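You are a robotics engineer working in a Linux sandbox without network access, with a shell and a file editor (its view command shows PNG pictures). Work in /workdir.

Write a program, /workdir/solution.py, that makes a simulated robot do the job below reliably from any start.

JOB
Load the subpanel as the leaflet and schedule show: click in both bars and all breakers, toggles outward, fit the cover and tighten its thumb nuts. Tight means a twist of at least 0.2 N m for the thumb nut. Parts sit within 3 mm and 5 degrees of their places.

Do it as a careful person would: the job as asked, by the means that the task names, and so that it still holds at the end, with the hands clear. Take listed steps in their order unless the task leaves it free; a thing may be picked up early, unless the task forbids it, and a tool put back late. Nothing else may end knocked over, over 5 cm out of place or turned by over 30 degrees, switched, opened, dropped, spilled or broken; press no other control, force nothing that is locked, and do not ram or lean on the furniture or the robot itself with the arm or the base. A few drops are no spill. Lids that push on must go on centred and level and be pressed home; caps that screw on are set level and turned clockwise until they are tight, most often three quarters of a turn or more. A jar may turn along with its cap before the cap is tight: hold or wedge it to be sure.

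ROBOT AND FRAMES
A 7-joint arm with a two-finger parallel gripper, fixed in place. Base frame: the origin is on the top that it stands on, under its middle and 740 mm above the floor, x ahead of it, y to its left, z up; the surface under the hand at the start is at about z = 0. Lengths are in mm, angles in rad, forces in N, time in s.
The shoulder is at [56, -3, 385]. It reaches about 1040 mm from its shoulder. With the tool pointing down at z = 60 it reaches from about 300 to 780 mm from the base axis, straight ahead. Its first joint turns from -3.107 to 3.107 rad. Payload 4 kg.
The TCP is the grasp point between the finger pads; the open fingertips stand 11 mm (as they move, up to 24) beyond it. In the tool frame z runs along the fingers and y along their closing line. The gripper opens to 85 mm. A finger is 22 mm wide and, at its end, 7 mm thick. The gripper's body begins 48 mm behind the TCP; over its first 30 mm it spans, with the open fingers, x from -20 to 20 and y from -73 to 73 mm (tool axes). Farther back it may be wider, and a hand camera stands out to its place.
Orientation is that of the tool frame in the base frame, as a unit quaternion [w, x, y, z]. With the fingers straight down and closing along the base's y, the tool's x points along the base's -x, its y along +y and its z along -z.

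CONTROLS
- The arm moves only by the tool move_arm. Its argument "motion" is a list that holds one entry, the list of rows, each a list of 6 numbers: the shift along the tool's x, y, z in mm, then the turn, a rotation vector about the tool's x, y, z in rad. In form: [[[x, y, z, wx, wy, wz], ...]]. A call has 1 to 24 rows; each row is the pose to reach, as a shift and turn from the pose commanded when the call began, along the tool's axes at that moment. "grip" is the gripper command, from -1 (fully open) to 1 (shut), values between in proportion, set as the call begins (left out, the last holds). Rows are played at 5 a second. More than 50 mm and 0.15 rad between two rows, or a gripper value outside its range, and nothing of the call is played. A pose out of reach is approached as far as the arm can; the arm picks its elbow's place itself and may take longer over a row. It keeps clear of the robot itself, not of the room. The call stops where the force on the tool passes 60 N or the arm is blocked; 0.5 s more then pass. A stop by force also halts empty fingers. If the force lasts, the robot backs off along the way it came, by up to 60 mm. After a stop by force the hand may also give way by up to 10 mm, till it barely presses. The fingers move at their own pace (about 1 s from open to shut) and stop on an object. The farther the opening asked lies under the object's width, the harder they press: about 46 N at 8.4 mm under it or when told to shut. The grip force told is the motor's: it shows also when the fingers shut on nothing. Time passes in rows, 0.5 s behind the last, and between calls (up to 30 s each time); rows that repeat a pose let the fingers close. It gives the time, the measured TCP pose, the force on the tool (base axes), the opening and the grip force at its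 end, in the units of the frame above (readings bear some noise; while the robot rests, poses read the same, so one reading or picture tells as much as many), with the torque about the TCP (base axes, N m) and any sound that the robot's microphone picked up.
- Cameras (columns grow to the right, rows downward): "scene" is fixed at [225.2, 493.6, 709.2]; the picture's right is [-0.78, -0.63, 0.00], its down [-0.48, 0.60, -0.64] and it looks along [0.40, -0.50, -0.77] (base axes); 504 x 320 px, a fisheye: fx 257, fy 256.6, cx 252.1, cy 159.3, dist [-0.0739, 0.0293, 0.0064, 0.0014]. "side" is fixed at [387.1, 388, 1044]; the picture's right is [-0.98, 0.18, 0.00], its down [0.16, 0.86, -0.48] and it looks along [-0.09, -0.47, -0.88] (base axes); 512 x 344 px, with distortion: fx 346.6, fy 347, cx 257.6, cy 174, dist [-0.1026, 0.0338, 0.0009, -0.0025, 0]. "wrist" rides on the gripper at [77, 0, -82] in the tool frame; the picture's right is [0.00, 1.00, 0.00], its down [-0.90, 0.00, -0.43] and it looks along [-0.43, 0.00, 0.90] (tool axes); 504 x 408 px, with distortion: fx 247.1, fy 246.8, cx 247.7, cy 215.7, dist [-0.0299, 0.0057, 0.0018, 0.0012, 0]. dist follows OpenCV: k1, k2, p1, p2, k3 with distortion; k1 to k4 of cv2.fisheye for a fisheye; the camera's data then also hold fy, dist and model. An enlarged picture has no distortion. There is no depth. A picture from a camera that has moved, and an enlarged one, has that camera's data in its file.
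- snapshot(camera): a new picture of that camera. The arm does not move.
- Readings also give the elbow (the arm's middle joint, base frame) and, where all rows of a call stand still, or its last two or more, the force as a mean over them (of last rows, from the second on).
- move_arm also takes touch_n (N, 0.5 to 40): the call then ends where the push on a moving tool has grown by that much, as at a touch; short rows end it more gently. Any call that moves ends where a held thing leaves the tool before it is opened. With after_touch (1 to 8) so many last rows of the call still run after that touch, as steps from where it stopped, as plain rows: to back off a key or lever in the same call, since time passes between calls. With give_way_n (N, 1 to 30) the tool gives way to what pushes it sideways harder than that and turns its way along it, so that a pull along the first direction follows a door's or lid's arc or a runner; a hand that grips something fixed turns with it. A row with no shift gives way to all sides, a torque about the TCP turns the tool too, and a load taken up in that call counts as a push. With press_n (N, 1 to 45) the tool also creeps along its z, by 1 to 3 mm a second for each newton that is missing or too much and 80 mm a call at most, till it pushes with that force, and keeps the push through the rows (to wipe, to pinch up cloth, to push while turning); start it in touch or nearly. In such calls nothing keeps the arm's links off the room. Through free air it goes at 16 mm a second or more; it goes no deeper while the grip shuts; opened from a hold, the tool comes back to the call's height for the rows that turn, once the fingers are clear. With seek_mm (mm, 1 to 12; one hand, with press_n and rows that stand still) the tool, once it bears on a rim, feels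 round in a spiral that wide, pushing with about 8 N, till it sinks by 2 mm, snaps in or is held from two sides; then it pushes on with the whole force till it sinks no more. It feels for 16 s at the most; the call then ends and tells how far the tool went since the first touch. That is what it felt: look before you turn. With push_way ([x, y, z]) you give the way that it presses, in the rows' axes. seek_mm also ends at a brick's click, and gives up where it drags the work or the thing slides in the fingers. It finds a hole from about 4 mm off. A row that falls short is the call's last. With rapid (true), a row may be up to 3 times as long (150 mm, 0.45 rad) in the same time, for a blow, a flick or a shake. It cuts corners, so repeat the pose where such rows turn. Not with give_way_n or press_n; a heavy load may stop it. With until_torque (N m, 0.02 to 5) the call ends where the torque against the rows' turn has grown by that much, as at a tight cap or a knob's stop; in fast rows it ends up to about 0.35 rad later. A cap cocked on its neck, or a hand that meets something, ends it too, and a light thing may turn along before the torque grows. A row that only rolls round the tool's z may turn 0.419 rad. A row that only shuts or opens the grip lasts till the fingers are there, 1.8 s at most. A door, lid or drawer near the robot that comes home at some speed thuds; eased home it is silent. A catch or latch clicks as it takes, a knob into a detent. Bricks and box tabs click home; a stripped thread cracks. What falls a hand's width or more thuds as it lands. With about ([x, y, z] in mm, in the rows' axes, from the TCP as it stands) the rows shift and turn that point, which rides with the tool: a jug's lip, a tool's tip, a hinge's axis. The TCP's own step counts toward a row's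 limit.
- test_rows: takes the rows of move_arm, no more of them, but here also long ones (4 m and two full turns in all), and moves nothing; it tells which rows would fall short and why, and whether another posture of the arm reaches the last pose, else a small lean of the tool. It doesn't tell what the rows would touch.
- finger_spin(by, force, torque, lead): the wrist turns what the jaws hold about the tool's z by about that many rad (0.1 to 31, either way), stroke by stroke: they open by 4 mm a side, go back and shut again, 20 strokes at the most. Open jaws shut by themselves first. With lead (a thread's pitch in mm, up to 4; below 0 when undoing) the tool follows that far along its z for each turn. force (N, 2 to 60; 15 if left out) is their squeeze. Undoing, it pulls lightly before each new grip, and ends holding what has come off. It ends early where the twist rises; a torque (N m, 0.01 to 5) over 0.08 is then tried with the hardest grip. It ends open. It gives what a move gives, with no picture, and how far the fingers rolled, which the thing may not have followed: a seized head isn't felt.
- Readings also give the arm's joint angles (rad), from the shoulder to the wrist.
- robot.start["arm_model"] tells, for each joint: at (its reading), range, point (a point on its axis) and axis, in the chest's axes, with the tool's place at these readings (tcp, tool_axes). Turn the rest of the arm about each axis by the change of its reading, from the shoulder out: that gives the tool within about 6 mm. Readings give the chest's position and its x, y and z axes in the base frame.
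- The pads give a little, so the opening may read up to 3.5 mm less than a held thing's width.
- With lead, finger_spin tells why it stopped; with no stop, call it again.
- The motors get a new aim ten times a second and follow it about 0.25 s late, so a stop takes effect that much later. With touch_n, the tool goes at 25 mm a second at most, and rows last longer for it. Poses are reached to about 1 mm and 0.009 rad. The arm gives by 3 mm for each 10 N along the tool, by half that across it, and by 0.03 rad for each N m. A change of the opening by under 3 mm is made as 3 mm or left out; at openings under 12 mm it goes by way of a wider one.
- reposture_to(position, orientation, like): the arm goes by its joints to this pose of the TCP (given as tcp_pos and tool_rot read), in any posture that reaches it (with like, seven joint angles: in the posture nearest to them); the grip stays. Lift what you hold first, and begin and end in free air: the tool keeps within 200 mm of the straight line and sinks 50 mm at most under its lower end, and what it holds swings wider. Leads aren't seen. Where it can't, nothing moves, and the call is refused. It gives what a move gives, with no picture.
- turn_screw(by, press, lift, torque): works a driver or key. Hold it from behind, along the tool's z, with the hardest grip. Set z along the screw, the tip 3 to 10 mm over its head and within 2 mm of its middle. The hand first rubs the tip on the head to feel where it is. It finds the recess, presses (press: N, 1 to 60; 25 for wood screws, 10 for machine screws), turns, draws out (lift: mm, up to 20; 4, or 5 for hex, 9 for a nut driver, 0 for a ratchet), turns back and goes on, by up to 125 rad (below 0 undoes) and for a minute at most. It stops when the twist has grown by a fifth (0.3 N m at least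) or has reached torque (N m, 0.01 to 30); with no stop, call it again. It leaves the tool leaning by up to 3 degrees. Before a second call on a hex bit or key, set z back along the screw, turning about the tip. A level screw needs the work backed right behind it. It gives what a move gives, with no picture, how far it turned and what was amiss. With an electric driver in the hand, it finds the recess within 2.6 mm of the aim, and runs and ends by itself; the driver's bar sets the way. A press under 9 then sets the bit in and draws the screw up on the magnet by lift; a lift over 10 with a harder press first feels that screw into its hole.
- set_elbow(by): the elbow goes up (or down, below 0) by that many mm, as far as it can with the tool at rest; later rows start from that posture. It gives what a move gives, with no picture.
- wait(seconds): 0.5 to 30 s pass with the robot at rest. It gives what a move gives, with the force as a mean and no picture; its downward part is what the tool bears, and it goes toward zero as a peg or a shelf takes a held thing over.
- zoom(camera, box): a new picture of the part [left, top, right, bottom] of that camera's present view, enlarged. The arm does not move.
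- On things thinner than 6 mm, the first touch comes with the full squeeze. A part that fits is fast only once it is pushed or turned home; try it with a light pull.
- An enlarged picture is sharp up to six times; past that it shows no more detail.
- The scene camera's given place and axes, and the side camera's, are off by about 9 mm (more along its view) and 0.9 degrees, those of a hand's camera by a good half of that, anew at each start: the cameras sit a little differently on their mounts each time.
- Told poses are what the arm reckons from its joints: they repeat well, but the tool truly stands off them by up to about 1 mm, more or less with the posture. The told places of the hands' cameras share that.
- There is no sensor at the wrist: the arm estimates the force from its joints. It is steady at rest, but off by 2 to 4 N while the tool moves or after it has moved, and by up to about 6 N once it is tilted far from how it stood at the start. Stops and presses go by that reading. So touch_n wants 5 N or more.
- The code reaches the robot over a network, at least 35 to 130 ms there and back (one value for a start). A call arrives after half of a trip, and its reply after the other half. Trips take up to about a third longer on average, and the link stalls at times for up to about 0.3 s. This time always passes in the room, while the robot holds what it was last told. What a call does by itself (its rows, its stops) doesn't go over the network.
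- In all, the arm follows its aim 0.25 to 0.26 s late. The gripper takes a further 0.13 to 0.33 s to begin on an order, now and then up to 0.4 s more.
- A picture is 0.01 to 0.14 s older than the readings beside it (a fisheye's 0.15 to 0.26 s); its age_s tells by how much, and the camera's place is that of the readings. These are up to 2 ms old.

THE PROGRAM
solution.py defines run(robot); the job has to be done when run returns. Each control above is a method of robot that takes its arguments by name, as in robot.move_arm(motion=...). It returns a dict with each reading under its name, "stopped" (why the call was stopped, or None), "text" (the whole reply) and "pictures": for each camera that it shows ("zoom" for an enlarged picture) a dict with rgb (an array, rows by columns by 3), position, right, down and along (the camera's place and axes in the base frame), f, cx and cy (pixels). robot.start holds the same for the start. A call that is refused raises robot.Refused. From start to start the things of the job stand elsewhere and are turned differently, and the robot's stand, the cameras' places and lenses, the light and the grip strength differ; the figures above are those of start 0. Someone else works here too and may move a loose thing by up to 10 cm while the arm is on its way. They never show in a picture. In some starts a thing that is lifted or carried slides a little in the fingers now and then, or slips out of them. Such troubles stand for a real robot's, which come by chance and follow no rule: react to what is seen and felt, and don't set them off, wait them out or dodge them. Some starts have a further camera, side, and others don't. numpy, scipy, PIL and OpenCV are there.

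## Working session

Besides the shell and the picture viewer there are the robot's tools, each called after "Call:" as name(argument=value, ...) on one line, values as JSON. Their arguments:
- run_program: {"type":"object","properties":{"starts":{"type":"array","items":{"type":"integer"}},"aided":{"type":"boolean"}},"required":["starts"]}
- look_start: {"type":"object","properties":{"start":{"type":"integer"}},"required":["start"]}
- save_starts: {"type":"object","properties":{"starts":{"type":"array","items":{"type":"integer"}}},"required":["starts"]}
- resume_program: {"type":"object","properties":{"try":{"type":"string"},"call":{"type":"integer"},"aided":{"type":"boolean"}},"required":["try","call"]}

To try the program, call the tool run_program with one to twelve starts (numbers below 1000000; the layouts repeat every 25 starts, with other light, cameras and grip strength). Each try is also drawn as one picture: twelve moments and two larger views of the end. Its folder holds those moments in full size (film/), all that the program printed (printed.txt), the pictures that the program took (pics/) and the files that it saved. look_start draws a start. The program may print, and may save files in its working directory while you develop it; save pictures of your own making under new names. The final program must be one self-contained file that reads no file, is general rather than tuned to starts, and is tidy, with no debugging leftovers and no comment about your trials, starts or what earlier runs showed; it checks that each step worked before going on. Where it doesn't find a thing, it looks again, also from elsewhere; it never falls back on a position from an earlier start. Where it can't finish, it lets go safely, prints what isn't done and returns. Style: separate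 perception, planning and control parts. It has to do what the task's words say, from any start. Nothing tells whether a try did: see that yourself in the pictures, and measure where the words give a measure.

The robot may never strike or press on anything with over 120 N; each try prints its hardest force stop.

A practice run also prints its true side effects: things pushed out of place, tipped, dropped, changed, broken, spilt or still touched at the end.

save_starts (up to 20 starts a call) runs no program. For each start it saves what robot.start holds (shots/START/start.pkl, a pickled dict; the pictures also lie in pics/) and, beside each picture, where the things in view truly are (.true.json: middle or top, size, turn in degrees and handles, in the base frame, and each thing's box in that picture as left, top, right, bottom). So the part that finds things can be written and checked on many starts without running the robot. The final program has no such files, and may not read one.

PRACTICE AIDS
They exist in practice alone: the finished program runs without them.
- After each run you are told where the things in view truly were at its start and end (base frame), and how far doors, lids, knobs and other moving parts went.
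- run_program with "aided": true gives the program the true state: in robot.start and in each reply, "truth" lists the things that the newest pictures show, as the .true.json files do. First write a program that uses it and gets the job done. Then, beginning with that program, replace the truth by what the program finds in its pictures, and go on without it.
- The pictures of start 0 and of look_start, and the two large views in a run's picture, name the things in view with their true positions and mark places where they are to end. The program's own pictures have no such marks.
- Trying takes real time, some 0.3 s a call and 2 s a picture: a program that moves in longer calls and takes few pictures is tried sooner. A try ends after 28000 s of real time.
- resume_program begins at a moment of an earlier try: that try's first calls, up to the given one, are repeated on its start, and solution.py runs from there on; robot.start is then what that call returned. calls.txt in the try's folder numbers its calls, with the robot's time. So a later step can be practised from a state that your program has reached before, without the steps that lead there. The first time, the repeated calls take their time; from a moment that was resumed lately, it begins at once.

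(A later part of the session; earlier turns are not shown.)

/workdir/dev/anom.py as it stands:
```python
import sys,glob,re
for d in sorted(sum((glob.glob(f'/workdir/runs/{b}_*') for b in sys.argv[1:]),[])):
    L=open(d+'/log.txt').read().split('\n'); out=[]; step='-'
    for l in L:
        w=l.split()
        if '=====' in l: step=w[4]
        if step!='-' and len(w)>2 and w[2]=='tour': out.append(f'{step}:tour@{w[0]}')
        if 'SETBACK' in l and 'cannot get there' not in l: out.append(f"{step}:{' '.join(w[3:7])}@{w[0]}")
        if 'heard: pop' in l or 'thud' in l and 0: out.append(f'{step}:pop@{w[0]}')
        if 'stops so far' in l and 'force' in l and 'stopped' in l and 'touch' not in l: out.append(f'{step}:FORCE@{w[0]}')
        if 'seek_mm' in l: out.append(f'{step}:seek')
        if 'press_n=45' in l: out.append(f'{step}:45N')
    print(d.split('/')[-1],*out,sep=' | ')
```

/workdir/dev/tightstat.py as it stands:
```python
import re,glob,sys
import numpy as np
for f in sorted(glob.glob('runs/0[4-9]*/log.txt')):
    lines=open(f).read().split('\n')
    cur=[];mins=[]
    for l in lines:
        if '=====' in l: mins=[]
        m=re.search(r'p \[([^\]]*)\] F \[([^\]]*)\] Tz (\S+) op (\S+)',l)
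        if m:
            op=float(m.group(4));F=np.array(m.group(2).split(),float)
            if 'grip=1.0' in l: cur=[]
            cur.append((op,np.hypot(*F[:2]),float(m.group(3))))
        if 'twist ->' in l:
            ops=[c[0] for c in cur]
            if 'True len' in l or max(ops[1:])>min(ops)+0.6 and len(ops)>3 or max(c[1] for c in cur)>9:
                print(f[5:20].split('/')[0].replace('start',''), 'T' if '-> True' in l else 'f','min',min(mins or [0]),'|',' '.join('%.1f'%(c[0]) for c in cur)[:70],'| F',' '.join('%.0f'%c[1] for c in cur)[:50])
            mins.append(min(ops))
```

Call:
run_program(starts=[500,501,502,503,504,505,506,507,508,509,510,511])

```text
start 500: the program ran to its end; ended at 2309 s after 1126 calls; force stops 0; side effects: none; picture: runs/080_start500/film.png
truly, at the start (base frame, mm): subpanel middle [189.0, -269.0, 42.0], turned -134.0 degrees; panel cover middle [-114.0, -476.0, 9.0], turned -161.0 degrees; neutral bar middle [151.0, -709.0, 7.0], turned -55.0 degrees; ground bar middle [150.0, -606.0, 9.0], turned -62.0 degrees; dryer breaker middle [521.0, -146.0, 25.0], turned -44.0 degrees; fifteen amp breaker middle [222.0, 45.0, 12.0], turned -141.0 degrees; ground fault breaker middle [167.0, -35.0, 34.0], turned -137.0 degrees; fifteen amp breaker middle [666.0, -42.0, 12.0], turned -61.0 degrees; fifteen amp breaker middle [456.0, -41.0, 12.0], turned 80.0 degrees; ground fault breaker middle [439.0, -201.0, 12.0], turned -20.0 degrees; twenty amp breaker middle [518.0, 168.0, 12.0], turned 100.0 degrees; arc fault breaker middle [592.0, 98.0, 12.0], turned 166.0 degrees; twenty amp breaker middle [414.0, 47.0, 12.0], turned -48.0 degrees; range breaker middle [551.0, 1.0, 25.0], turned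 -46.0 degrees; arc fault breaker middle [217.0, 169.0, 12.0], turned -138.0 degrees; twenty amp breaker middle [326.0, -86.0, 12.0], turned 126.0 degrees
truly, at the end (base frame, mm): subpanel middle [189.0, -268.0, 42.0], turned -135.0 degrees; panel cover middle [188.0, -269.0, 75.0], turned -135.0 degrees; neutral bar middle [268.0, -188.0, 47.0], turned -134.0 degrees; ground bar middle [109.0, -349.0, 47.0], turned 45.0 degrees; dryer breaker middle [263.0, -284.0, 48.0], turned -135.0 degrees; fifteen amp breaker middle [182.0, -203.0, 48.0], turned -135.0 degrees; ground fault breaker middle [164.0, -185.0, 48.0], turned -135.0 degrees; fifteen amp breaker middle [236.0, -257.0, 48.0], turned -135.0 degrees; fifteen amp breaker middle [200.0, -221.0, 48.0], turned -135.0 degrees; ground fault breaker middle [218.0, -239.0, 48.0], turned -134.0 degrees; twenty amp breaker middle [214.0, -352.0, 48.0], turned -135.0 degrees; arc fault breaker middle [196.0, -334.0, 48.0], turned -135.0 degrees; twenty amp breaker middle [178.0, -316.0, 48.0], turned -135.0 degrees; range breaker middle [151.0, -289.0, 48.0], turned -135.0 degrees; arc fault breaker middle [124.0, -262.0, 48.0], turned -135.0 degrees; twenty amp breaker middle [106.0, -244.0, 48.0], turned -135.0 degrees
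ground fault breaker, left column, place 3: it does not go in; trying 
15 A breaker, left column, place 5: it slipped out of the fingers; try
15 A breaker, left column, place 5: it does not lie as was thought; tr
20 A breaker, right column, place 1: it slipped out of the fingers; tr
step 16 t=2309 real=2893

start 501: the program ran to its end; ended at 2178 s after 1048 calls; force stops 0; side effects: none; picture: runs/080_start501/film.png
truly, at the start (base frame, mm): subpanel middle [283.0, 60.0, 42.0], turned -91.0 degrees; panel cover middle [187.0, -303.0, 9.0], turned -116.0 degrees; neutral bar middle [472.0, -81.0, 7.0], turned 0.0 degrees; ground bar middle [672.0, -261.0, 7.0], turned 152.0 degrees; dryer breaker middle [309.0, 483.0, 25.0], turned 42.0 degrees; fifteen amp breaker middle [363.0, 352.0, 12.0], turned 92.0 degrees; ground fault breaker middle [81.0, 314.0, 12.0], turned 136.0 degrees; fifteen amp breaker middle [492.0, 176.0, 12.0], turned -88.0 degrees; fifteen amp breaker middle [186.0, 522.0, 12.0], turned 74.0 degrees; ground fault breaker middle [480.0, 373.0, 12.0], turned 79.0 degrees; twenty amp breaker middle [468.0, 268.0, 12.0], turned 9.0 degrees; arc fault breaker middle [224.0, 362.0, 12.0], turned -45.0 degrees; twenty amp breaker middle [432.0, 500.0, 12.0], turned 106.0 degrees; range breaker middle [324.0, 592.0, 25.0], turned -22.0 degrees; arc fault breaker middle [228.0, 258.0, 12.0], turned 9.0 degrees; twenty amp breaker middle [488.0, 61.0, 12.0], turned 138.0 degrees
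truly, at the end (base frame, mm): subpanel middle [284.0, 59.0, 42.0], turned -91.0 degrees; panel cover middle [286.0, 59.0, 75.0], turned 89.0 degrees; neutral bar middle [286.0, 172.0, 47.0], turned 89.0 degrees; ground bar middle [282.0, -54.0, 47.0], turned -91.0 degrees; dryer breaker middle [349.0, 99.0, 48.0], turned -91.0 degrees; fifteen amp breaker middle [234.0, 101.0, 48.0], turned -91.0 degrees; ground fault breaker middle [285.0, 101.0, 48.0], turned -91.0 degrees; fifteen amp breaker middle [260.0, 101.0, 48.0], turned -91.0 degrees; fifteen amp breaker middle [310.0, 100.0, 48.0], turned -91.0 degrees; ground fault breaker middle [209.0, 102.0, 48.0], turned -91.0 degrees; twenty amp breaker middle [309.0, 17.0, 48.0], turned -91.0 degrees; arc fault breaker middle [334.0, 17.0, 48.0], turned -91.0 degrees; twenty amp breaker middle [360.0, 16.0, 48.0], turned -91.0 degrees; range breaker middle [271.0, 18.0, 48.0], turned -91.0 degrees; arc fault breaker middle [233.0, 18.0, 48.0], turned -91.0 degrees; twenty amp breaker middle [207.0, 19.0, 48.0], turned -91.0 degrees
ground bar, right holder: it slipped out of the fingers; trying again
15 A breaker, left column, place 5: it slipped out of the fingers; try
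ground fault breaker, left column, place 6: it slipped out of the fing
20 A breaker, right column, place 1: the fingers met something; trying
thumb nut, back stud: it slipped out of the fingers; trying again
step 16 t=2178 real=2599

start 502: the program ran to its end; ended at 2090 s after 982 calls; force stops 0; side effects: none; picture: runs/080_start502/film.png
truly, at the start (base frame, mm): subpanel middle [298.0, 144.0, 42.0], turned -90.0 degrees; panel cover middle [240.0, -202.0, 9.0], turned -90.0 degrees; neutral bar middle [422.0, -106.0, 7.0], turned -152.0 degrees; ground bar middle [655.0, -95.0, 7.0], turned 84.0 degrees; dryer breaker middle [474.0, 482.0, 34.0], turned -68.0 degrees; fifteen amp breaker middle [209.0, 475.0, 34.0], turned 69.0 degrees; ground fault breaker middle [144.0, 355.0, 12.0], turned 124.0 degrees; fifteen amp breaker middle [28.0, 397.0, 12.0], turned -43.0 degrees; fifteen amp breaker middle [91.0, 592.0, 12.0], turned 44.0 degrees; ground fault breaker middle [473.0, 587.0, 12.0], turned -84.0 degrees; twenty amp breaker middle [312.0, 452.0, 12.0], turned 11.0 degrees; arc fault breaker middle [294.0, 351.0, 12.0], turned -102.0 degrees; twenty amp breaker middle [378.0, 555.0, 12.0], turned -79.0 degrees; range breaker middle [408.0, 694.0, 25.0], turned -19.0 degrees; arc fault breaker middle [438.0, 360.0, 12.0], turned 149.0 degrees; twenty amp breaker middle [197.0, 616.0, 12.0], turned -33.0 degrees
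truly, at the end (base frame, mm): subpanel middle [299.0, 144.0, 42.0], turned -90.0 degrees; panel cover middle [299.0, 145.0, 75.0], turned -90.0 degrees; neutral bar middle [299.0, 257.0, 47.0], turned -90.0 degrees; ground bar middle [299.0, 31.0, 47.0], turned 90.0 degrees; dryer breaker middle [363.0, 186.0, 48.0], turned -90.0 degrees; fifteen amp breaker middle [274.0, 186.0, 48.0], turned -90.0 degrees; ground fault breaker middle [299.0, 186.0, 48.0], turned -90.0 degrees; fifteen amp breaker middle [248.0, 186.0, 48.0], turned -90.0 degrees; fifteen amp breaker middle [324.0, 186.0, 48.0], turned -90.0 degrees; ground fault breaker middle [223.0, 186.0, 48.0], turned -90.0 degrees; twenty amp breaker middle [223.0, 103.0, 48.0], turned -90.0 degrees; arc fault breaker middle [350.0, 103.0, 48.0], turned -90.0 degrees; twenty amp breaker middle [375.0, 102.0, 48.0], turned -90.0 degrees; range breaker middle [286.0, 103.0, 48.0], turned -90.0 degrees; arc fault breaker middle [248.0, 103.0, 48.0], turned -90.0 degrees; twenty amp breaker middle [324.0, 103.0, 48.0], turned -90.0 degrees
15 A breaker, left column, place 5: it slipped out of the fingers; try
20 A breaker, right column, place 1: it is no longer where it was; try
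step 16 t=2090 real=2544

start 503: the program ran to its end; ended at 2086 s after 1014 calls; force stops 0; side effects: none; picture: runs/080_start503/film.png
truly, at the start (base frame, mm): subpanel middle [293.0, 42.0, 42.0], turned -91.0 degrees; panel cover middle [259.0, -267.0, 9.0], turned -90.0 degrees; neutral bar middle [470.0, -32.0, 7.0], turned -8.0 degrees; ground bar middle [619.0, -334.0, 7.0], turned -51.0 degrees; dryer breaker middle [463.0, 319.0, 25.0], turned -169.0 degrees; fifteen amp breaker middle [472.0, 547.0, 12.0], turned 167.0 degrees; ground fault breaker middle [474.0, 236.0, 12.0], turned 15.0 degrees; fifteen amp breaker middle [393.0, 412.0, 12.0], turned -164.0 degrees; fifteen amp breaker middle [204.0, 461.0, 12.0], turned -178.0 degrees; ground fault breaker middle [385.0, 264.0, 34.0], turned -91.0 degrees; twenty amp breaker middle [121.0, 261.0, 12.0], turned 83.0 degrees; arc fault breaker middle [255.0, 578.0, 12.0], turned -145.0 degrees; twenty amp breaker middle [100.0, 449.0, 12.0], turned -67.0 degrees; range breaker middle [384.0, 513.0, 34.0], turned -81.0 degrees; arc fault breaker middle [293.0, 468.0, 12.0], turned 82.0 degrees; twenty amp breaker middle [298.0, 269.0, 12.0], turned 23.0 degrees
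truly, at the end (base frame, mm): subpanel middle [293.0, 43.0, 42.0], turned -91.0 degrees; panel cover middle [293.0, 43.0, 75.0], turned -91.0 degrees; neutral bar middle [295.0, 156.0, 47.0], turned -91.0 degrees; ground bar middle [291.0, -70.0, 47.0], turned 89.0 degrees; dryer breaker middle [357.0, 83.0, 48.0], turned -91.0 degrees; fifteen amp breaker middle [319.0, 84.0, 48.0], turned -91.0 degrees; ground fault breaker middle [218.0, 86.0, 48.0], turned -91.0 degrees; fifteen amp breaker middle [268.0, 85.0, 48.0], turned -91.0 degrees; fifteen amp breaker middle [243.0, 85.0, 48.0], turned -91.0 degrees; ground fault breaker middle [294.0, 84.0, 48.0], turned -91.0 degrees; twenty amp breaker middle [216.0, 3.0, 48.0], turned -91.0 degrees; arc fault breaker middle [241.0, 2.0, 48.0], turned -92.0 degrees; twenty amp breaker middle [317.0, 1.0, 48.0], turned -91.0 degrees; range breaker middle [279.0, 2.0, 48.0], turned -91.0 degrees; arc fault breaker middle [343.0, 0.0, 48.0], turned -91.0 degrees; twenty amp breaker middle [368.0, 0.0, 48.0], turned -91.0 degrees
neutral bar, left holder: it is no longer where it was; trying again
step 16 t=2086 real=2551

start 504: the program ran to its end; ended at 2102 s after 975 calls; force stops 0; side effects: none; picture: runs/080_start504/film.png
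truly, at the start (base frame, mm): subpanel middle [310.0, 250.0, 42.0], turned -90.0 degrees; panel cover middle [291.0, -103.0, 9.0], turned -89.0 degrees; neutral bar middle [496.0, -66.0, 7.0], turned 47.0 degrees; ground bar middle [526.0, -211.0, 7.0], turned 130.0 degrees; dryer breaker middle [209.0, 709.0, 25.0], turned -150.0 degrees; fifteen amp breaker middle [188.0, 618.0, 12.0], turned -156.0 degrees; ground fault breaker middle [270.0, 461.0, 12.0], turned 95.0 degrees; fifteen amp breaker middle [393.0, 721.0, 12.0], turned -60.0 degrees; fifteen amp breaker middle [316.0, 578.0, 12.0], turned -119.0 degrees; ground fault breaker middle [482.0, 242.0, 12.0], turned -68.0 degrees; twenty amp breaker middle [161.0, 501.0, 12.0], turned 146.0 degrees; arc fault breaker middle [472.0, 442.0, 12.0], turned -153.0 degrees; twenty amp breaker middle [490.0, 669.0, 12.0], turned -41.0 degrees; range breaker middle [494.0, 778.0, 25.0], turned -165.0 degrees; arc fault breaker middle [79.0, 377.0, 12.0], turned 54.0 degrees; twenty amp breaker middle [430.0, 551.0, 12.0], turned 14.0 degrees
truly, at the end (base frame, mm): subpanel middle [310.0, 250.0, 42.0], turned -90.0 degrees; panel cover middle [311.0, 249.0, 75.0], turned -90.0 degrees; neutral bar middle [310.0, 363.0, 47.0], turned 90.0 degrees; ground bar middle [310.0, 137.0, 47.0], turned 90.0 degrees; dryer breaker middle [374.0, 292.0, 48.0], turned -90.0 degrees; fifteen amp breaker middle [336.0, 292.0, 48.0], turned -90.0 degrees; ground fault breaker middle [310.0, 292.0, 48.0], turned -90.0 degrees; fifteen amp breaker middle [260.0, 292.0, 48.0], turned -90.0 degrees; fifteen amp breaker middle [285.0, 292.0, 48.0], turned -90.0 degrees; ground fault breaker middle [234.0, 292.0, 48.0],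 turned -90.0 degrees; twenty amp breaker middle [387.0, 209.0, 48.0], turned -90.0 degrees; arc fault breaker middle [260.0, 209.0, 48.0], turned -90.0 degrees; twenty amp breaker middle [234.0, 209.0, 48.0], turned -90.0 degrees; range breaker middle [298.0, 209.0, 48.0], turned -90.0 degrees; arc fault breaker middle [361.0, 209.0, 48.0], turned -90.0 degrees; twenty amp breaker middle [336.0, 209.0, 48.0], turned -90.0 degrees
step 16 t=2102 real=2539

start 505: the program ran to its end; ended at 2015 s after 1042 calls; force stops 0; side effects: none; picture: runs/080_start505/film.png
truly, at the start (base frame, mm): subpanel middle [310.0, 100.0, 42.0], turned -90.0 degrees; panel cover middle [207.0, -243.0, 9.0], turned -89.0 degrees; neutral bar middle [451.0, -183.0, 7.0], turned 170.0 degrees; ground bar middle [610.0, -174.0, 7.0], turned -121.0 degrees; dryer breaker middle [404.0, 422.0, 34.0], turned -93.0 degrees; fifteen amp breaker middle [196.0, 466.0, 12.0], turned -132.0 degrees; ground fault breaker middle [488.0, 466.0, 12.0], turned 89.0 degrees; fifteen amp breaker middle [102.0, 522.0, 12.0], turned 123.0 degrees; fifteen amp breaker middle [246.0, 314.0, 12.0], turned -35.0 degrees; ground fault breaker middle [496.0, 138.0, 12.0], turned 59.0 degrees; twenty amp breaker middle [495.0, 365.0, 12.0], turned -146.0 degrees; arc fault breaker middle [139.0, 324.0, 12.0], turned -89.0 degrees; twenty amp breaker middle [261.0, 643.0, 12.0], turned -103.0 degrees; range breaker middle [450.0, 568.0, 25.0], turned -95.0 degrees; arc fault breaker middle [301.0, 483.0, 12.0], turned 102.0 degrees; twenty amp breaker middle [322.0, 299.0, 12.0], turned -80.0 degrees
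truly, at the end (base frame, mm): subpanel middle [310.0, 100.0, 42.0], turned -90.0 degrees; panel cover middle [311.0, 101.0, 75.0], turned -90.0 degrees; neutral bar middle [310.0, 213.0, 47.0], turned -90.0 degrees; ground bar middle [310.0, -13.0, 47.0], turned -90.0 degrees; dryer breaker middle [374.0, 142.0, 48.0], turned -90.0 degrees; fifteen amp breaker middle [336.0, 142.0, 48.0], turned -90.0 degrees; ground fault breaker middle [310.0, 142.0, 48.0], turned -90.0 degrees; fifteen amp breaker middle [259.0, 142.0, 48.0], turned -90.0 degrees; fifteen amp breaker middle [285.0, 142.0, 48.0], turned -90.0 degrees; ground fault breaker middle [234.0, 142.0, 48.0], turned -90.0 degrees; twenty amp breaker middle [386.0, 59.0, 48.0], turned -90.0 degrees; arc fault breaker middle [361.0, 59.0, 48.0], turned -90.0 degrees; twenty amp breaker middle [234.0, 59.0, 48.0], turned -90.0 degrees; range breaker middle [297.0, 59.0, 48.0], turned -90.0 degrees; arc fault breaker middle [259.0, 59.0, 48.0], turned -90.0 degrees; twenty amp breaker middle [336.0, 59.0, 48.0], turned -90.0 degrees
range breaker, right column, place 4: it is no longer where it was; tr
arc fault breaker, right column, place 5: it slipped out of the finger
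step 16 t=2015 real=2479

start 506: the program ran to its end; ended at 2011 s after 1008 calls; force stops 0; side effects: none; picture: runs/080_start506/film.png
truly, at the start (base frame, mm): subpanel middle [284.0, 145.0, 42.0], turned -90.0 degrees; panel cover middle [246.0, -181.0, 9.0], turned -93.0 degrees; neutral bar middle [537.0, -107.0, 7.0], turned -87.0 degrees; ground bar middle [460.0, -354.0, 7.0], turned 161.0 degrees; dryer breaker middle [332.0, 494.0, 25.0], turned 89.0 degrees; fifteen amp breaker middle [118.0, 619.0, 12.0], turned 165.0 degrees; ground fault breaker middle [356.0, 359.0, 12.0], turned 177.0 degrees; fifteen amp breaker middle [29.0, 334.0, 12.0], turned 10.0 degrees; fifteen amp breaker middle [480.0, 482.0, 12.0], turned -93.0 degrees; ground fault breaker middle [311.0, 603.0, 12.0], turned -75.0 degrees; twenty amp breaker middle [406.0, 684.0, 12.0], turned -169.0 degrees; arc fault breaker middle [257.0, 705.0, 12.0], turned -2.0 degrees; twenty amp breaker middle [472.0, 377.0, 12.0], turned 95.0 degrees; range breaker middle [447.0, 587.0, 25.0], turned 91.0 degrees; arc fault breaker middle [249.0, 351.0, 34.0], turned -130.0 degrees; twenty amp breaker middle [180.0, 480.0, 12.0], turned 79.0 degrees
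truly, at the end (base frame, mm): subpanel middle [285.0, 145.0, 42.0], turned -90.0 degrees; panel cover middle [286.0, 145.0, 75.0], turned -90.0 degrees; neutral bar middle [284.0, 258.0, 47.0], turned -90.0 degrees; ground bar middle [285.0, 32.0, 47.0], turned 90.0 degrees; dryer breaker middle [348.0, 186.0, 48.0], turned -90.0 degrees; fifteen amp breaker middle [259.0, 186.0, 48.0], turned -89.0 degrees; ground fault breaker middle [208.0, 186.0, 48.0], turned -90.0 degrees; fifteen amp breaker middle [310.0, 186.0, 48.0], turned -90.0 degrees; fifteen amp breaker middle [234.0, 186.0, 48.0], turned -90.0 degrees; ground fault breaker middle [285.0, 186.0, 48.0], turned -90.0 degrees; twenty amp breaker middle [310.0, 103.0, 48.0], turned -90.0 degrees; arc fault breaker middle [234.0, 103.0, 48.0], turned -89.0 degrees; twenty amp breaker middle [361.0, 103.0, 48.0], turned -90.0 degrees; range breaker middle [272.0, 103.0, 48.0], turned -90.0 degrees; arc fault breaker middle [336.0, 103.0, 48.0], turned -90.0 degrees; twenty amp breaker middle [209.0, 103.0, 48.0], turned -90.0 degrees
neutral bar, left holder: it is no longer where it was; trying again
range breaker, right column, place 4: the fingers met something; tryin
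step 16 t=2010 real=2489

start 507: the program ran to its end; ended at 1965 s after 970 calls; force stops 0; side effects: none; picture: runs/080_start507/film.png
truly, at the start (base frame, mm): subpanel middle [309.0, 139.0, 42.0], turned -90.0 degrees; panel cover middle [261.0, -212.0, 9.0], turned -91.0 degrees; neutral bar middle [599.0, -153.0, 7.0], turned -171.0 degrees; ground bar middle [488.0, -13.0, 7.0], turned 13.0 degrees; dryer breaker middle [439.0, 345.0, 25.0], turned -91.0 degrees; fifteen amp breaker middle [298.0, 478.0, 12.0], turned -35.0 degrees; ground fault breaker middle [128.0, 271.0, 34.0], turned -80.0 degrees; fifteen amp breaker middle [60.0, 588.0, 12.0], turned 100.0 degrees; fifteen amp breaker middle [126.0, 401.0, 12.0], turned -123.0 degrees; ground fault breaker middle [503.0, 482.0, 12.0], turned 178.0 degrees; twenty amp breaker middle [271.0, 668.0, 12.0], turned -102.0 degrees; arc fault breaker middle [173.0, 538.0, 12.0], turned 132.0 degrees; twenty amp breaker middle [394.0, 556.0, 12.0], turned -65.0 degrees; range breaker middle [443.0, 671.0, 25.0], turned 130.0 degrees; arc fault breaker middle [307.0, 341.0, 34.0], turned -98.0 degrees; twenty amp breaker middle [410.0, 462.0, 12.0], turned 113.0 degrees
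truly, at the end (base frame, mm): subpanel middle [309.0, 139.0, 42.0], turned -90.0 degrees; panel cover middle [309.0, 139.0, 75.0], turned -90.0 degrees; neutral bar middle [309.0, 252.0, 47.0], turned -90.0 degrees; ground bar middle [310.0, 26.0, 47.0], turned 90.0 degrees; dryer breaker middle [373.0, 181.0, 48.0], turned -89.0 degrees; fifteen amp breaker middle [334.0, 181.0, 48.0], turned -90.0 degrees; ground fault breaker middle [309.0, 181.0, 48.0], turned -90.0 degrees; fifteen amp breaker middle [284.0, 180.0, 48.0], turned -89.0 degrees; fifteen amp breaker middle [258.0, 180.0, 48.0], turned -89.0 degrees; ground fault breaker middle [233.0, 180.0, 48.0], turned -89.0 degrees; twenty amp breaker middle [233.0, 97.0, 48.0], turned -89.0 degrees; arc fault breaker middle [360.0, 98.0, 48.0], turned -90.0 degrees; twenty amp breaker middle [335.0, 98.0, 48.0], turned -90.0 degrees; range breaker middle [297.0, 98.0, 48.0], turned -90.0 degrees; arc fault breaker middle [259.0, 97.0, 48.0], turned -89.0 degrees; twenty amp breaker middle [386.0, 98.0, 48.0], turned -90.0 degrees
15 A breaker, left column, place 2: it slipped out of the fingers; try
arc fault breaker, right column, place 2: it does not go in; trying ag
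range breaker, right column, place 4: it slipped out of the fingers; t
step 16 t=1964 real=2462

start 508: the program ran to its end; ended at 2015 s after 960 calls; force stops 0; side effects: none; picture: runs/080_start508/film.png
truly, at the start (base frame, mm): subpanel middle [310.0, 100.0, 42.0], turned -90.0 degrees; panel cover middle [254.0, -234.0, 9.0], turned -92.0 degrees; neutral bar middle [469.0, -1.0, 7.0], turned 7.0 degrees; ground bar middle [503.0, -310.0, 7.0], turned -79.0 degrees; dryer breaker middle [370.0, 407.0, 25.0], turned -4.0 degrees; fifteen amp breaker middle [284.0, 457.0, 34.0], turned -88.0 degrees; ground fault breaker middle [96.0, 306.0, 12.0], turned -78.0 degrees; fifteen amp breaker middle [240.0, 633.0, 12.0], turned -148.0 degrees; fifteen amp breaker middle [200.0, 503.0, 12.0], turned -44.0 degrees; ground fault breaker middle [462.0, 301.0, 12.0], turned 42.0 degrees; twenty amp breaker middle [486.0, 587.0, 12.0], turned -151.0 degrees; arc fault breaker middle [88.0, 418.0, 12.0], turned -173.0 degrees; twenty amp breaker middle [350.0, 561.0, 12.0], turned -99.0 degrees; range breaker middle [491.0, 477.0, 25.0], turned 100.0 degrees; arc fault breaker middle [212.0, 317.0, 12.0], turned 119.0 degrees; twenty amp breaker middle [360.0, 286.0, 12.0], turned 33.0 degrees
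truly, at the end (base frame, mm): subpanel middle [310.0, 100.0, 42.0], turned -90.0 degrees; panel cover middle [311.0, 101.0, 75.0], turned -90.0 degrees; neutral bar middle [310.0, 213.0, 47.0], turned 90.0 degrees; ground bar middle [310.0, -13.0, 47.0], turned -90.0 degrees; dryer breaker middle [374.0, 142.0, 48.0], turned -90.0 degrees; fifteen amp breaker middle [259.0, 142.0, 48.0], turned -90.0 degrees; ground fault breaker middle [234.0, 142.0, 48.0], turned -90.0 degrees; fifteen amp breaker middle [336.0, 142.0, 48.0], turned -90.0 degrees; fifteen amp breaker middle [285.0, 142.0, 48.0], turned -90.0 degrees; ground fault breaker middle [310.0, 142.0, 48.0], turned -90.0 degrees; twenty amp breaker middle [336.0, 59.0, 48.0], turned -90.0 degrees; arc fault breaker middle [361.0, 59.0, 48.0], turned -90.0 degrees; twenty amp breaker middle [234.0, 59.0, 48.0], turned -90.0 degrees; range breaker middle [297.0, 59.0, 48.0], turned -90.0 degrees; arc fault breaker middle [259.0, 59.0, 48.0], turned -90.0 degrees; twenty amp breaker middle [386.0, 59.0, 48.0], turned -90.0 degrees
20 A breaker, right column, place 1: the fingers met something; trying
step 16 t=2015 real=2329

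start 509: the program ran to its end; ended at 1878 s after 924 calls; force stops 0; side effects: none; picture: runs/080_start509/film.png
truly, at the start (base frame, mm): subpanel middle [269.0, 106.0, 42.0], turned -86.0 degrees; panel cover middle [260.0, -247.0, 9.0], turned -83.0 degrees; neutral bar middle [441.0, -73.0, 9.0], turned 11.0 degrees; ground bar middle [592.0, -215.0, 7.0], turned 142.0 degrees; dryer breaker middle [395.0, 332.0, 25.0], turned 15.0 degrees; fifteen amp breaker middle [283.0, 340.0, 12.0], turned -135.0 degrees; ground fault breaker middle [-15.0, 516.0, 12.0], turned 71.0 degrees; fifteen amp breaker middle [286.0, 423.0, 34.0], turned -87.0 degrees; fifteen amp breaker middle [302.0, 646.0, 12.0], turned -32.0 degrees; ground fault breaker middle [122.0, 329.0, 12.0], turned 101.0 degrees; twenty amp breaker middle [436.0, 545.0, 12.0], turned 92.0 degrees; arc fault breaker middle [134.0, 495.0, 12.0], turned -95.0 degrees; twenty amp breaker middle [421.0, 444.0, 12.0], turned -156.0 degrees; range breaker middle [340.0, 569.0, 25.0], turned 177.0 degrees; arc fault breaker middle [230.0, 537.0, 12.0], turned 83.0 degrees; twenty amp breaker middle [-7.0, 341.0, 12.0], turned -34.0 degrees
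truly, at the end (base frame, mm): subpanel middle [270.0, 106.0, 42.0], turned -86.0 degrees; panel cover middle [271.0, 106.0, 75.0], turned -86.0 degrees; neutral bar middle [262.0, 219.0, 47.0], turned 94.0 degrees; ground bar middle [277.0, -6.0, 47.0], turned -86.0 degrees; dryer breaker middle [330.0, 152.0, 48.0], turned -86.0 degrees; fifteen amp breaker middle [242.0, 146.0, 48.0], turned -86.0 degrees; ground fault breaker middle [191.0, 143.0, 48.0], turned -86.0 degrees; fifteen amp breaker middle [292.0, 150.0, 48.0], turned -86.0 degrees; fifteen amp breaker middle [216.0, 144.0, 48.0], turned -86.0 degrees; ground fault breaker middle [267.0, 148.0, 48.0], turned -86.0 degrees; twenty amp breaker middle [197.0, 60.0, 48.0], turned -86.0 degrees; arc fault breaker middle [222.0, 62.0, 48.0], turned -86.0 degrees; twenty amp breaker middle [349.0, 70.0, 48.0], turned -86.0 degrees; range breaker middle [260.0, 64.0, 48.0], turned -86.0 degrees; arc fault breaker middle [323.0, 68.0, 48.0], turned -86.0 degrees; twenty amp breaker middle [298.0, 67.0, 48.0], turned -86.0 degrees
20 A breaker, right column, place 3: it is no longer where it was; try
step 16 t=1878 real=2272

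start 510: the program ran to its end; ended at 2059 s after 1049 calls; force stops 0; side effects: none; picture: runs/080_start510/film.png
truly, at the start (base frame, mm): subpanel middle [310.0, 150.0, 42.0], turned -90.0 degrees; panel cover middle [259.0, -209.0, 9.0], turned -97.0 degrees; neutral bar middle [490.0, 1.0, 9.0], turned 9.0 degrees; ground bar middle [538.0, -364.0, 7.0], turned -6.0 degrees; dryer breaker middle [405.0, 354.0, 25.0], turned 81.0 degrees; fifteen amp breaker middle [232.0, 596.0, 12.0], turned -89.0 degrees; ground fault breaker middle [92.0, 263.0, 12.0], turned -74.0 degrees; fifteen amp breaker middle [128.0, 635.0, 12.0], turned 126.0 degrees; fifteen amp breaker middle [92.0, 461.0, 12.0], turned 86.0 degrees; ground fault breaker middle [477.0, 232.0, 12.0], turned -133.0 degrees; twenty amp breaker middle [316.0, 636.0, 12.0], turned -53.0 degrees; arc fault breaker middle [140.0, 357.0, 12.0], turned -166.0 degrees; twenty amp breaker middle [302.0, 490.0, 12.0], turned -87.0 degrees; range breaker middle [486.0, 660.0, 25.0], turned -174.0 degrees; arc fault breaker middle [201.0, 482.0, 12.0], turned 78.0 degrees; twenty amp breaker middle [290.0, 349.0, 12.0], turned -54.0 degrees
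truly, at the end (base frame, mm): subpanel middle [309.0, 150.0, 42.0], turned -90.0 degrees; panel cover middle [310.0, 150.0, 75.0], turned -90.0 degrees; neutral bar middle [309.0, 263.0, 47.0], turned 90.0 degrees; ground bar middle [310.0, 37.0, 47.0], turned -90.0 degrees; dryer breaker middle [373.0, 191.0, 48.0], turned -90.0 degrees; fifteen amp breaker middle [259.0, 191.0, 48.0], turned -90.0 degrees; ground fault breaker middle [309.0, 191.0, 48.0], turned -90.0 degrees; fifteen amp breaker middle [284.0, 191.0, 48.0], turned -90.0 degrees; fifteen amp breaker middle [335.0, 191.0, 48.0], turned -90.0 degrees; ground fault breaker middle [233.0, 191.0, 48.0], turned -90.0 degrees; twenty amp breaker middle [386.0, 108.0, 48.0], turned -90.0 degrees; arc fault breaker middle [360.0, 108.0, 48.0], turned -90.0 degrees; twenty amp breaker middle [335.0, 108.0, 48.0], turned -90.0 degrees; range breaker middle [297.0, 108.0, 48.0], turned -90.0 degrees; arc fault breaker middle [259.0, 108.0, 48.0], turned -90.0 degrees; twenty amp breaker middle [233.0, 108.0, 48.0], turned -90.0 degrees
dryer breaker, left column, place 1: it slipped out of the fingers; tr
ground fault breaker, left column, place 3: it slipped out of the fing
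20 A breaker, right column, place 3: it slipped out of the fingers; tr
arc fault breaker, right column, place 5: it is no longer where it was
20 A breaker, right column, place 6: it slipped out of the fingers; tr
step 16 t=2059 real=2567

start 511: the program ran to its end; ended at 2304 s after 1127 calls; force stops 0; side effects: none; picture: runs/080_start511/film.png
truly, at the start (base frame, mm): subpanel middle [276.0, -207.0, 42.0], turned -135.0 degrees; panel cover middle [-36.0, -392.0, 9.0], turned -147.0 degrees; neutral bar middle [175.0, -499.0, 7.0], turned 124.0 degrees; ground bar middle [260.0, -666.0, 7.0], turned -18.0 degrees; dryer breaker middle [557.0, -30.0, 34.0], turned -132.0 degrees; fifteen amp breaker middle [672.0, -27.0, 12.0], turned 47.0 degrees; ground fault breaker middle [498.0, 12.0, 12.0], turned 48.0 degrees; fifteen amp breaker middle [493.0, -125.0, 12.0], turned 137.0 degrees; fifteen amp breaker middle [524.0, 162.0, 12.0], turned 3.0 degrees; ground fault breaker middle [183.0, 114.0, 12.0], turned -1.0 degrees; twenty amp breaker middle [373.0, 338.0, 12.0], turned 6.0 degrees; arc fault breaker middle [299.0, 110.0, 34.0], turned -140.0 degrees; twenty amp breaker middle [450.0, 241.0, 12.0], turned 160.0 degrees; range breaker middle [637.0, 102.0, 25.0], turned 33.0 degrees; arc fault breaker middle [353.0, 202.0, 12.0], turned 120.0 degrees; twenty amp breaker middle [366.0, -10.0, 12.0], turned 141.0 degrees
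truly, at the end (base frame, mm): subpanel middle [276.0, -208.0, 42.0], turned -136.0 degrees; panel cover middle [276.0, -208.0, 75.0], turned -136.0 degrees; neutral bar middle [356.0, -129.0, 47.0], turned -136.0 degrees; ground bar middle [195.0, -287.0, 47.0], turned -136.0 degrees; dryer breaker middle [350.0, -224.0, 48.0], turned -136.0 degrees; fifteen amp breaker middle [288.0, -161.0, 48.0], turned -136.0 degrees; ground fault breaker middle [305.0, -179.0, 48.0], turned -135.0 degrees; fifteen amp breaker middle [270.0, -143.0, 48.0], turned -136.0 degrees; fifteen amp breaker middle [323.0, -197.0, 48.0], turned -136.0 degrees; ground fault breaker middle [252.0, -124.0, 48.0], turned -135.0 degrees; twenty amp breaker middle [264.0, -255.0, 48.0], turned -136.0 degrees; arc fault breaker middle [211.0, -201.0, 48.0], turned -136.0 degrees; twenty amp breaker middle [300.0, -291.0, 48.0], turned -136.0 degrees; range breaker middle [237.0, -228.0, 48.0], turned -136.0 degrees; arc fault breaker middle [282.0, -273.0, 48.0], turned -135.0 degrees; twenty amp breaker middle [193.0, -183.0, 48.0], turned -135.0 degrees
neutral bar, left holder: it slipped out of the fingers; trying again
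ground fault breaker, left column, place 3: it slipped out of the fing
15 A breaker, left column, place 5: it slipped out of the fingers; try
15 A breaker, left column, place 5: it slipped out of the fingers; try
step 16 t=2304 real=2736
```

```bash
cd /workdir; python dev/anom.py 080 | cut -c1-260; python dev/tightstat.py 2>&1 | grep "^080" | cut -c1-120; grep -h "PRINT" runs/080_*/log.txt | grep -v "trying again\|step 16" | head; python dev/seatstat.py 080 2>&1 | tail -8 | cut -c1-200
```

```text
080_start500 | 2:45N | 4:seek | 4:pop@302 | 4:it does not go@302 | 6:it slipped out of@433 | 6:it does not lie@452 | 8:it slipped out of@578 | 11:45N
080_start501 | 0:seek | 1:it slipped out of@177 | 6:it slipped out of@377 | 7:it slipped out of@436 | 8:the fingers met something@509 | 15:it slipped out of@833
080_start502 | 6:it slipped out of@380 | 8:it is no longer@510 | 14:seek | 16:seek
080_start503 | 0:it is no longer@89 | 0:tour@98 | 2:45N
080_start504
080_start505 | 11:it is no longer@670 | 12:it slipped out of@710
080_start506 | 0:it is no longer@87 | 11:the fingers met something@640 | 11:45N | 15:seek
080_start507 | 2:45N | 3:it slipped out of@271 | 9:it does not go@551 | 11:it slipped out of@651
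080_start508 | 8:the fingers met something@462
080_start509 | 10:it is no longer@521
080_start510 | 0:seek | 2:it slipped out of@199 | 4:it slipped out of@293 | 10:it slipped out of@605 | 12:it is no longer@702 | 13:it slipped out of@759
080_start511 | 0:it slipped out of@102 | 0:seek | 4:it slipped out of@311 | 4:pop@336 | 4:seek | 4:45N | 6:it slipped out of@445 | 6:it slipped out of@483 | 13:seek
080_500 T min 24.8 | 24.8 24.8 25.1 25.1 25.7 26.4 | F 2 1 1 2 0 0
080_500 T min 24.8 | 26.0 25.1 25.1 25.1 25.7 26.4 | F 3 1 2 3 1 2
080_501 T min 24.8 | 24.8 24.8 25.2 25.2 25.6 26.4 | F 2 2 3 3 3 1
080_501 T min 24.8 | 24.8 24.8 24.8 25.2 25.2 26.0 | F 2 3 3 2 3 4
080_502 T min 24.8 | 25.7 25.1 25.7 26.5 | F 1 2 1 3
080_502 T min 24.8 | 24.8 24.8 25.1 25.1 25.9 26.5 | F 1 1 2 1 3 4
080_503 T min 24.8 | 25.2 24.8 24.8 25.2 25.2 25.2 25.8 26.9 | F 1 2 1 2 1 1 3 2
080_503 T min 24.8 | 24.8 24.8 25.2 25.2 25.5 25.8 26.9 | F 0 1 3 3 2 5 7
080_504 T min 24.8 | 24.8 24.8 25.2 25.2 26.0 | F 2 2 3 2 3
080_504 T min 24.8 | 25.6 25.2 25.2 25.2 26.0 | F 2 3 3 2 2
080_505 T min 24.8 | 25.5 25.2 25.2 25.9 26.9 | F 5 2 1 1 1
080_505 T min 24.8 | 24.8 24.8 24.8 25.2 25.2 25.5 26.2 | F 3 1 2 1 1 1 1
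080_506 T min 24.8 | 25.2 25.2 25.2 25.2 25.2 25.2 25.7 26.4 | F 2 2 3 4 2 1 1 1
080_506 T min 24.8 | 25.7 24.8 25.2 25.2 25.7 26.4 | F 1 2 4 3 3 4
080_507 T min 25.0 | 25.4 25.0 25.4 25.4 25.4 25.7 26.5 | F 3 3 6 3 2 1 2
080_507 T min 25.0 | 25.0 25.0 25.0 25.0 25.0 25.4 25.4 26.1 | F 1 2 1 3 2 2 2 1
080_508 T min 24.8 | 24.8 24.8 25.2 25.2 25.6 26.5 | F 3 2 4 2 2 4
080_508 T min 24.8 | 24.8 24.8 25.2 25.2 25.6 26.5 | F 1 5 3 3 2 5
080_509 T min 24.9 | 25.5 25.2 25.5 26.4 | F 2 2 1 1
080_509 T min 24.9 | 24.9 24.9 25.2 25.2 26.1 | F 1 3 4 4 2
080_510 T min 24.9 | 25.3 24.9 24.9 25.3 25.3 25.5 26.4 | F 1 1 2 2 1 3 2
080_510 T min 24.9 | 24.9 24.9 25.3 25.3 25.3 26.0 | F 0 1 1 2 1 1
080_511 T min 24.7 | 25.5 25.1 25.1 25.8 27.0 | F 0 1 1 1 1
080_511 T min 24.7 | 24.7 24.7 25.1 25.1 25.5 26.2 | F 2 3 4 4 5 4
 seeks [21  3] presses [ 0 24]
brk 143 e pct [-3.9 -1.4 -0.7 -0.2  0.2  0.8  1.5  1.8  1.8]
 first touch above seat (array([  0,   0,   0,   3, 114,  25,   1,   0,   0,   0,   0,   0,   0,
         0,   0,   0,   0]), array([-1. , -0.5,  0. ,  0.5,  1. ,  1.5,  2. ,  2.5,  3. ,  3.5,  4. ,
        4.5,  5. ,  5.5,  6. ,  6.5,  7. ,  7.5]))
 seeks [141   2] presses [  0 138   5]
080_start500 4 False e=0.0 touch [7.  6.1] seek [6.2] press [] 
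080_start507 9 False e=0.0 touch [3.5] seek [] press [] 
```

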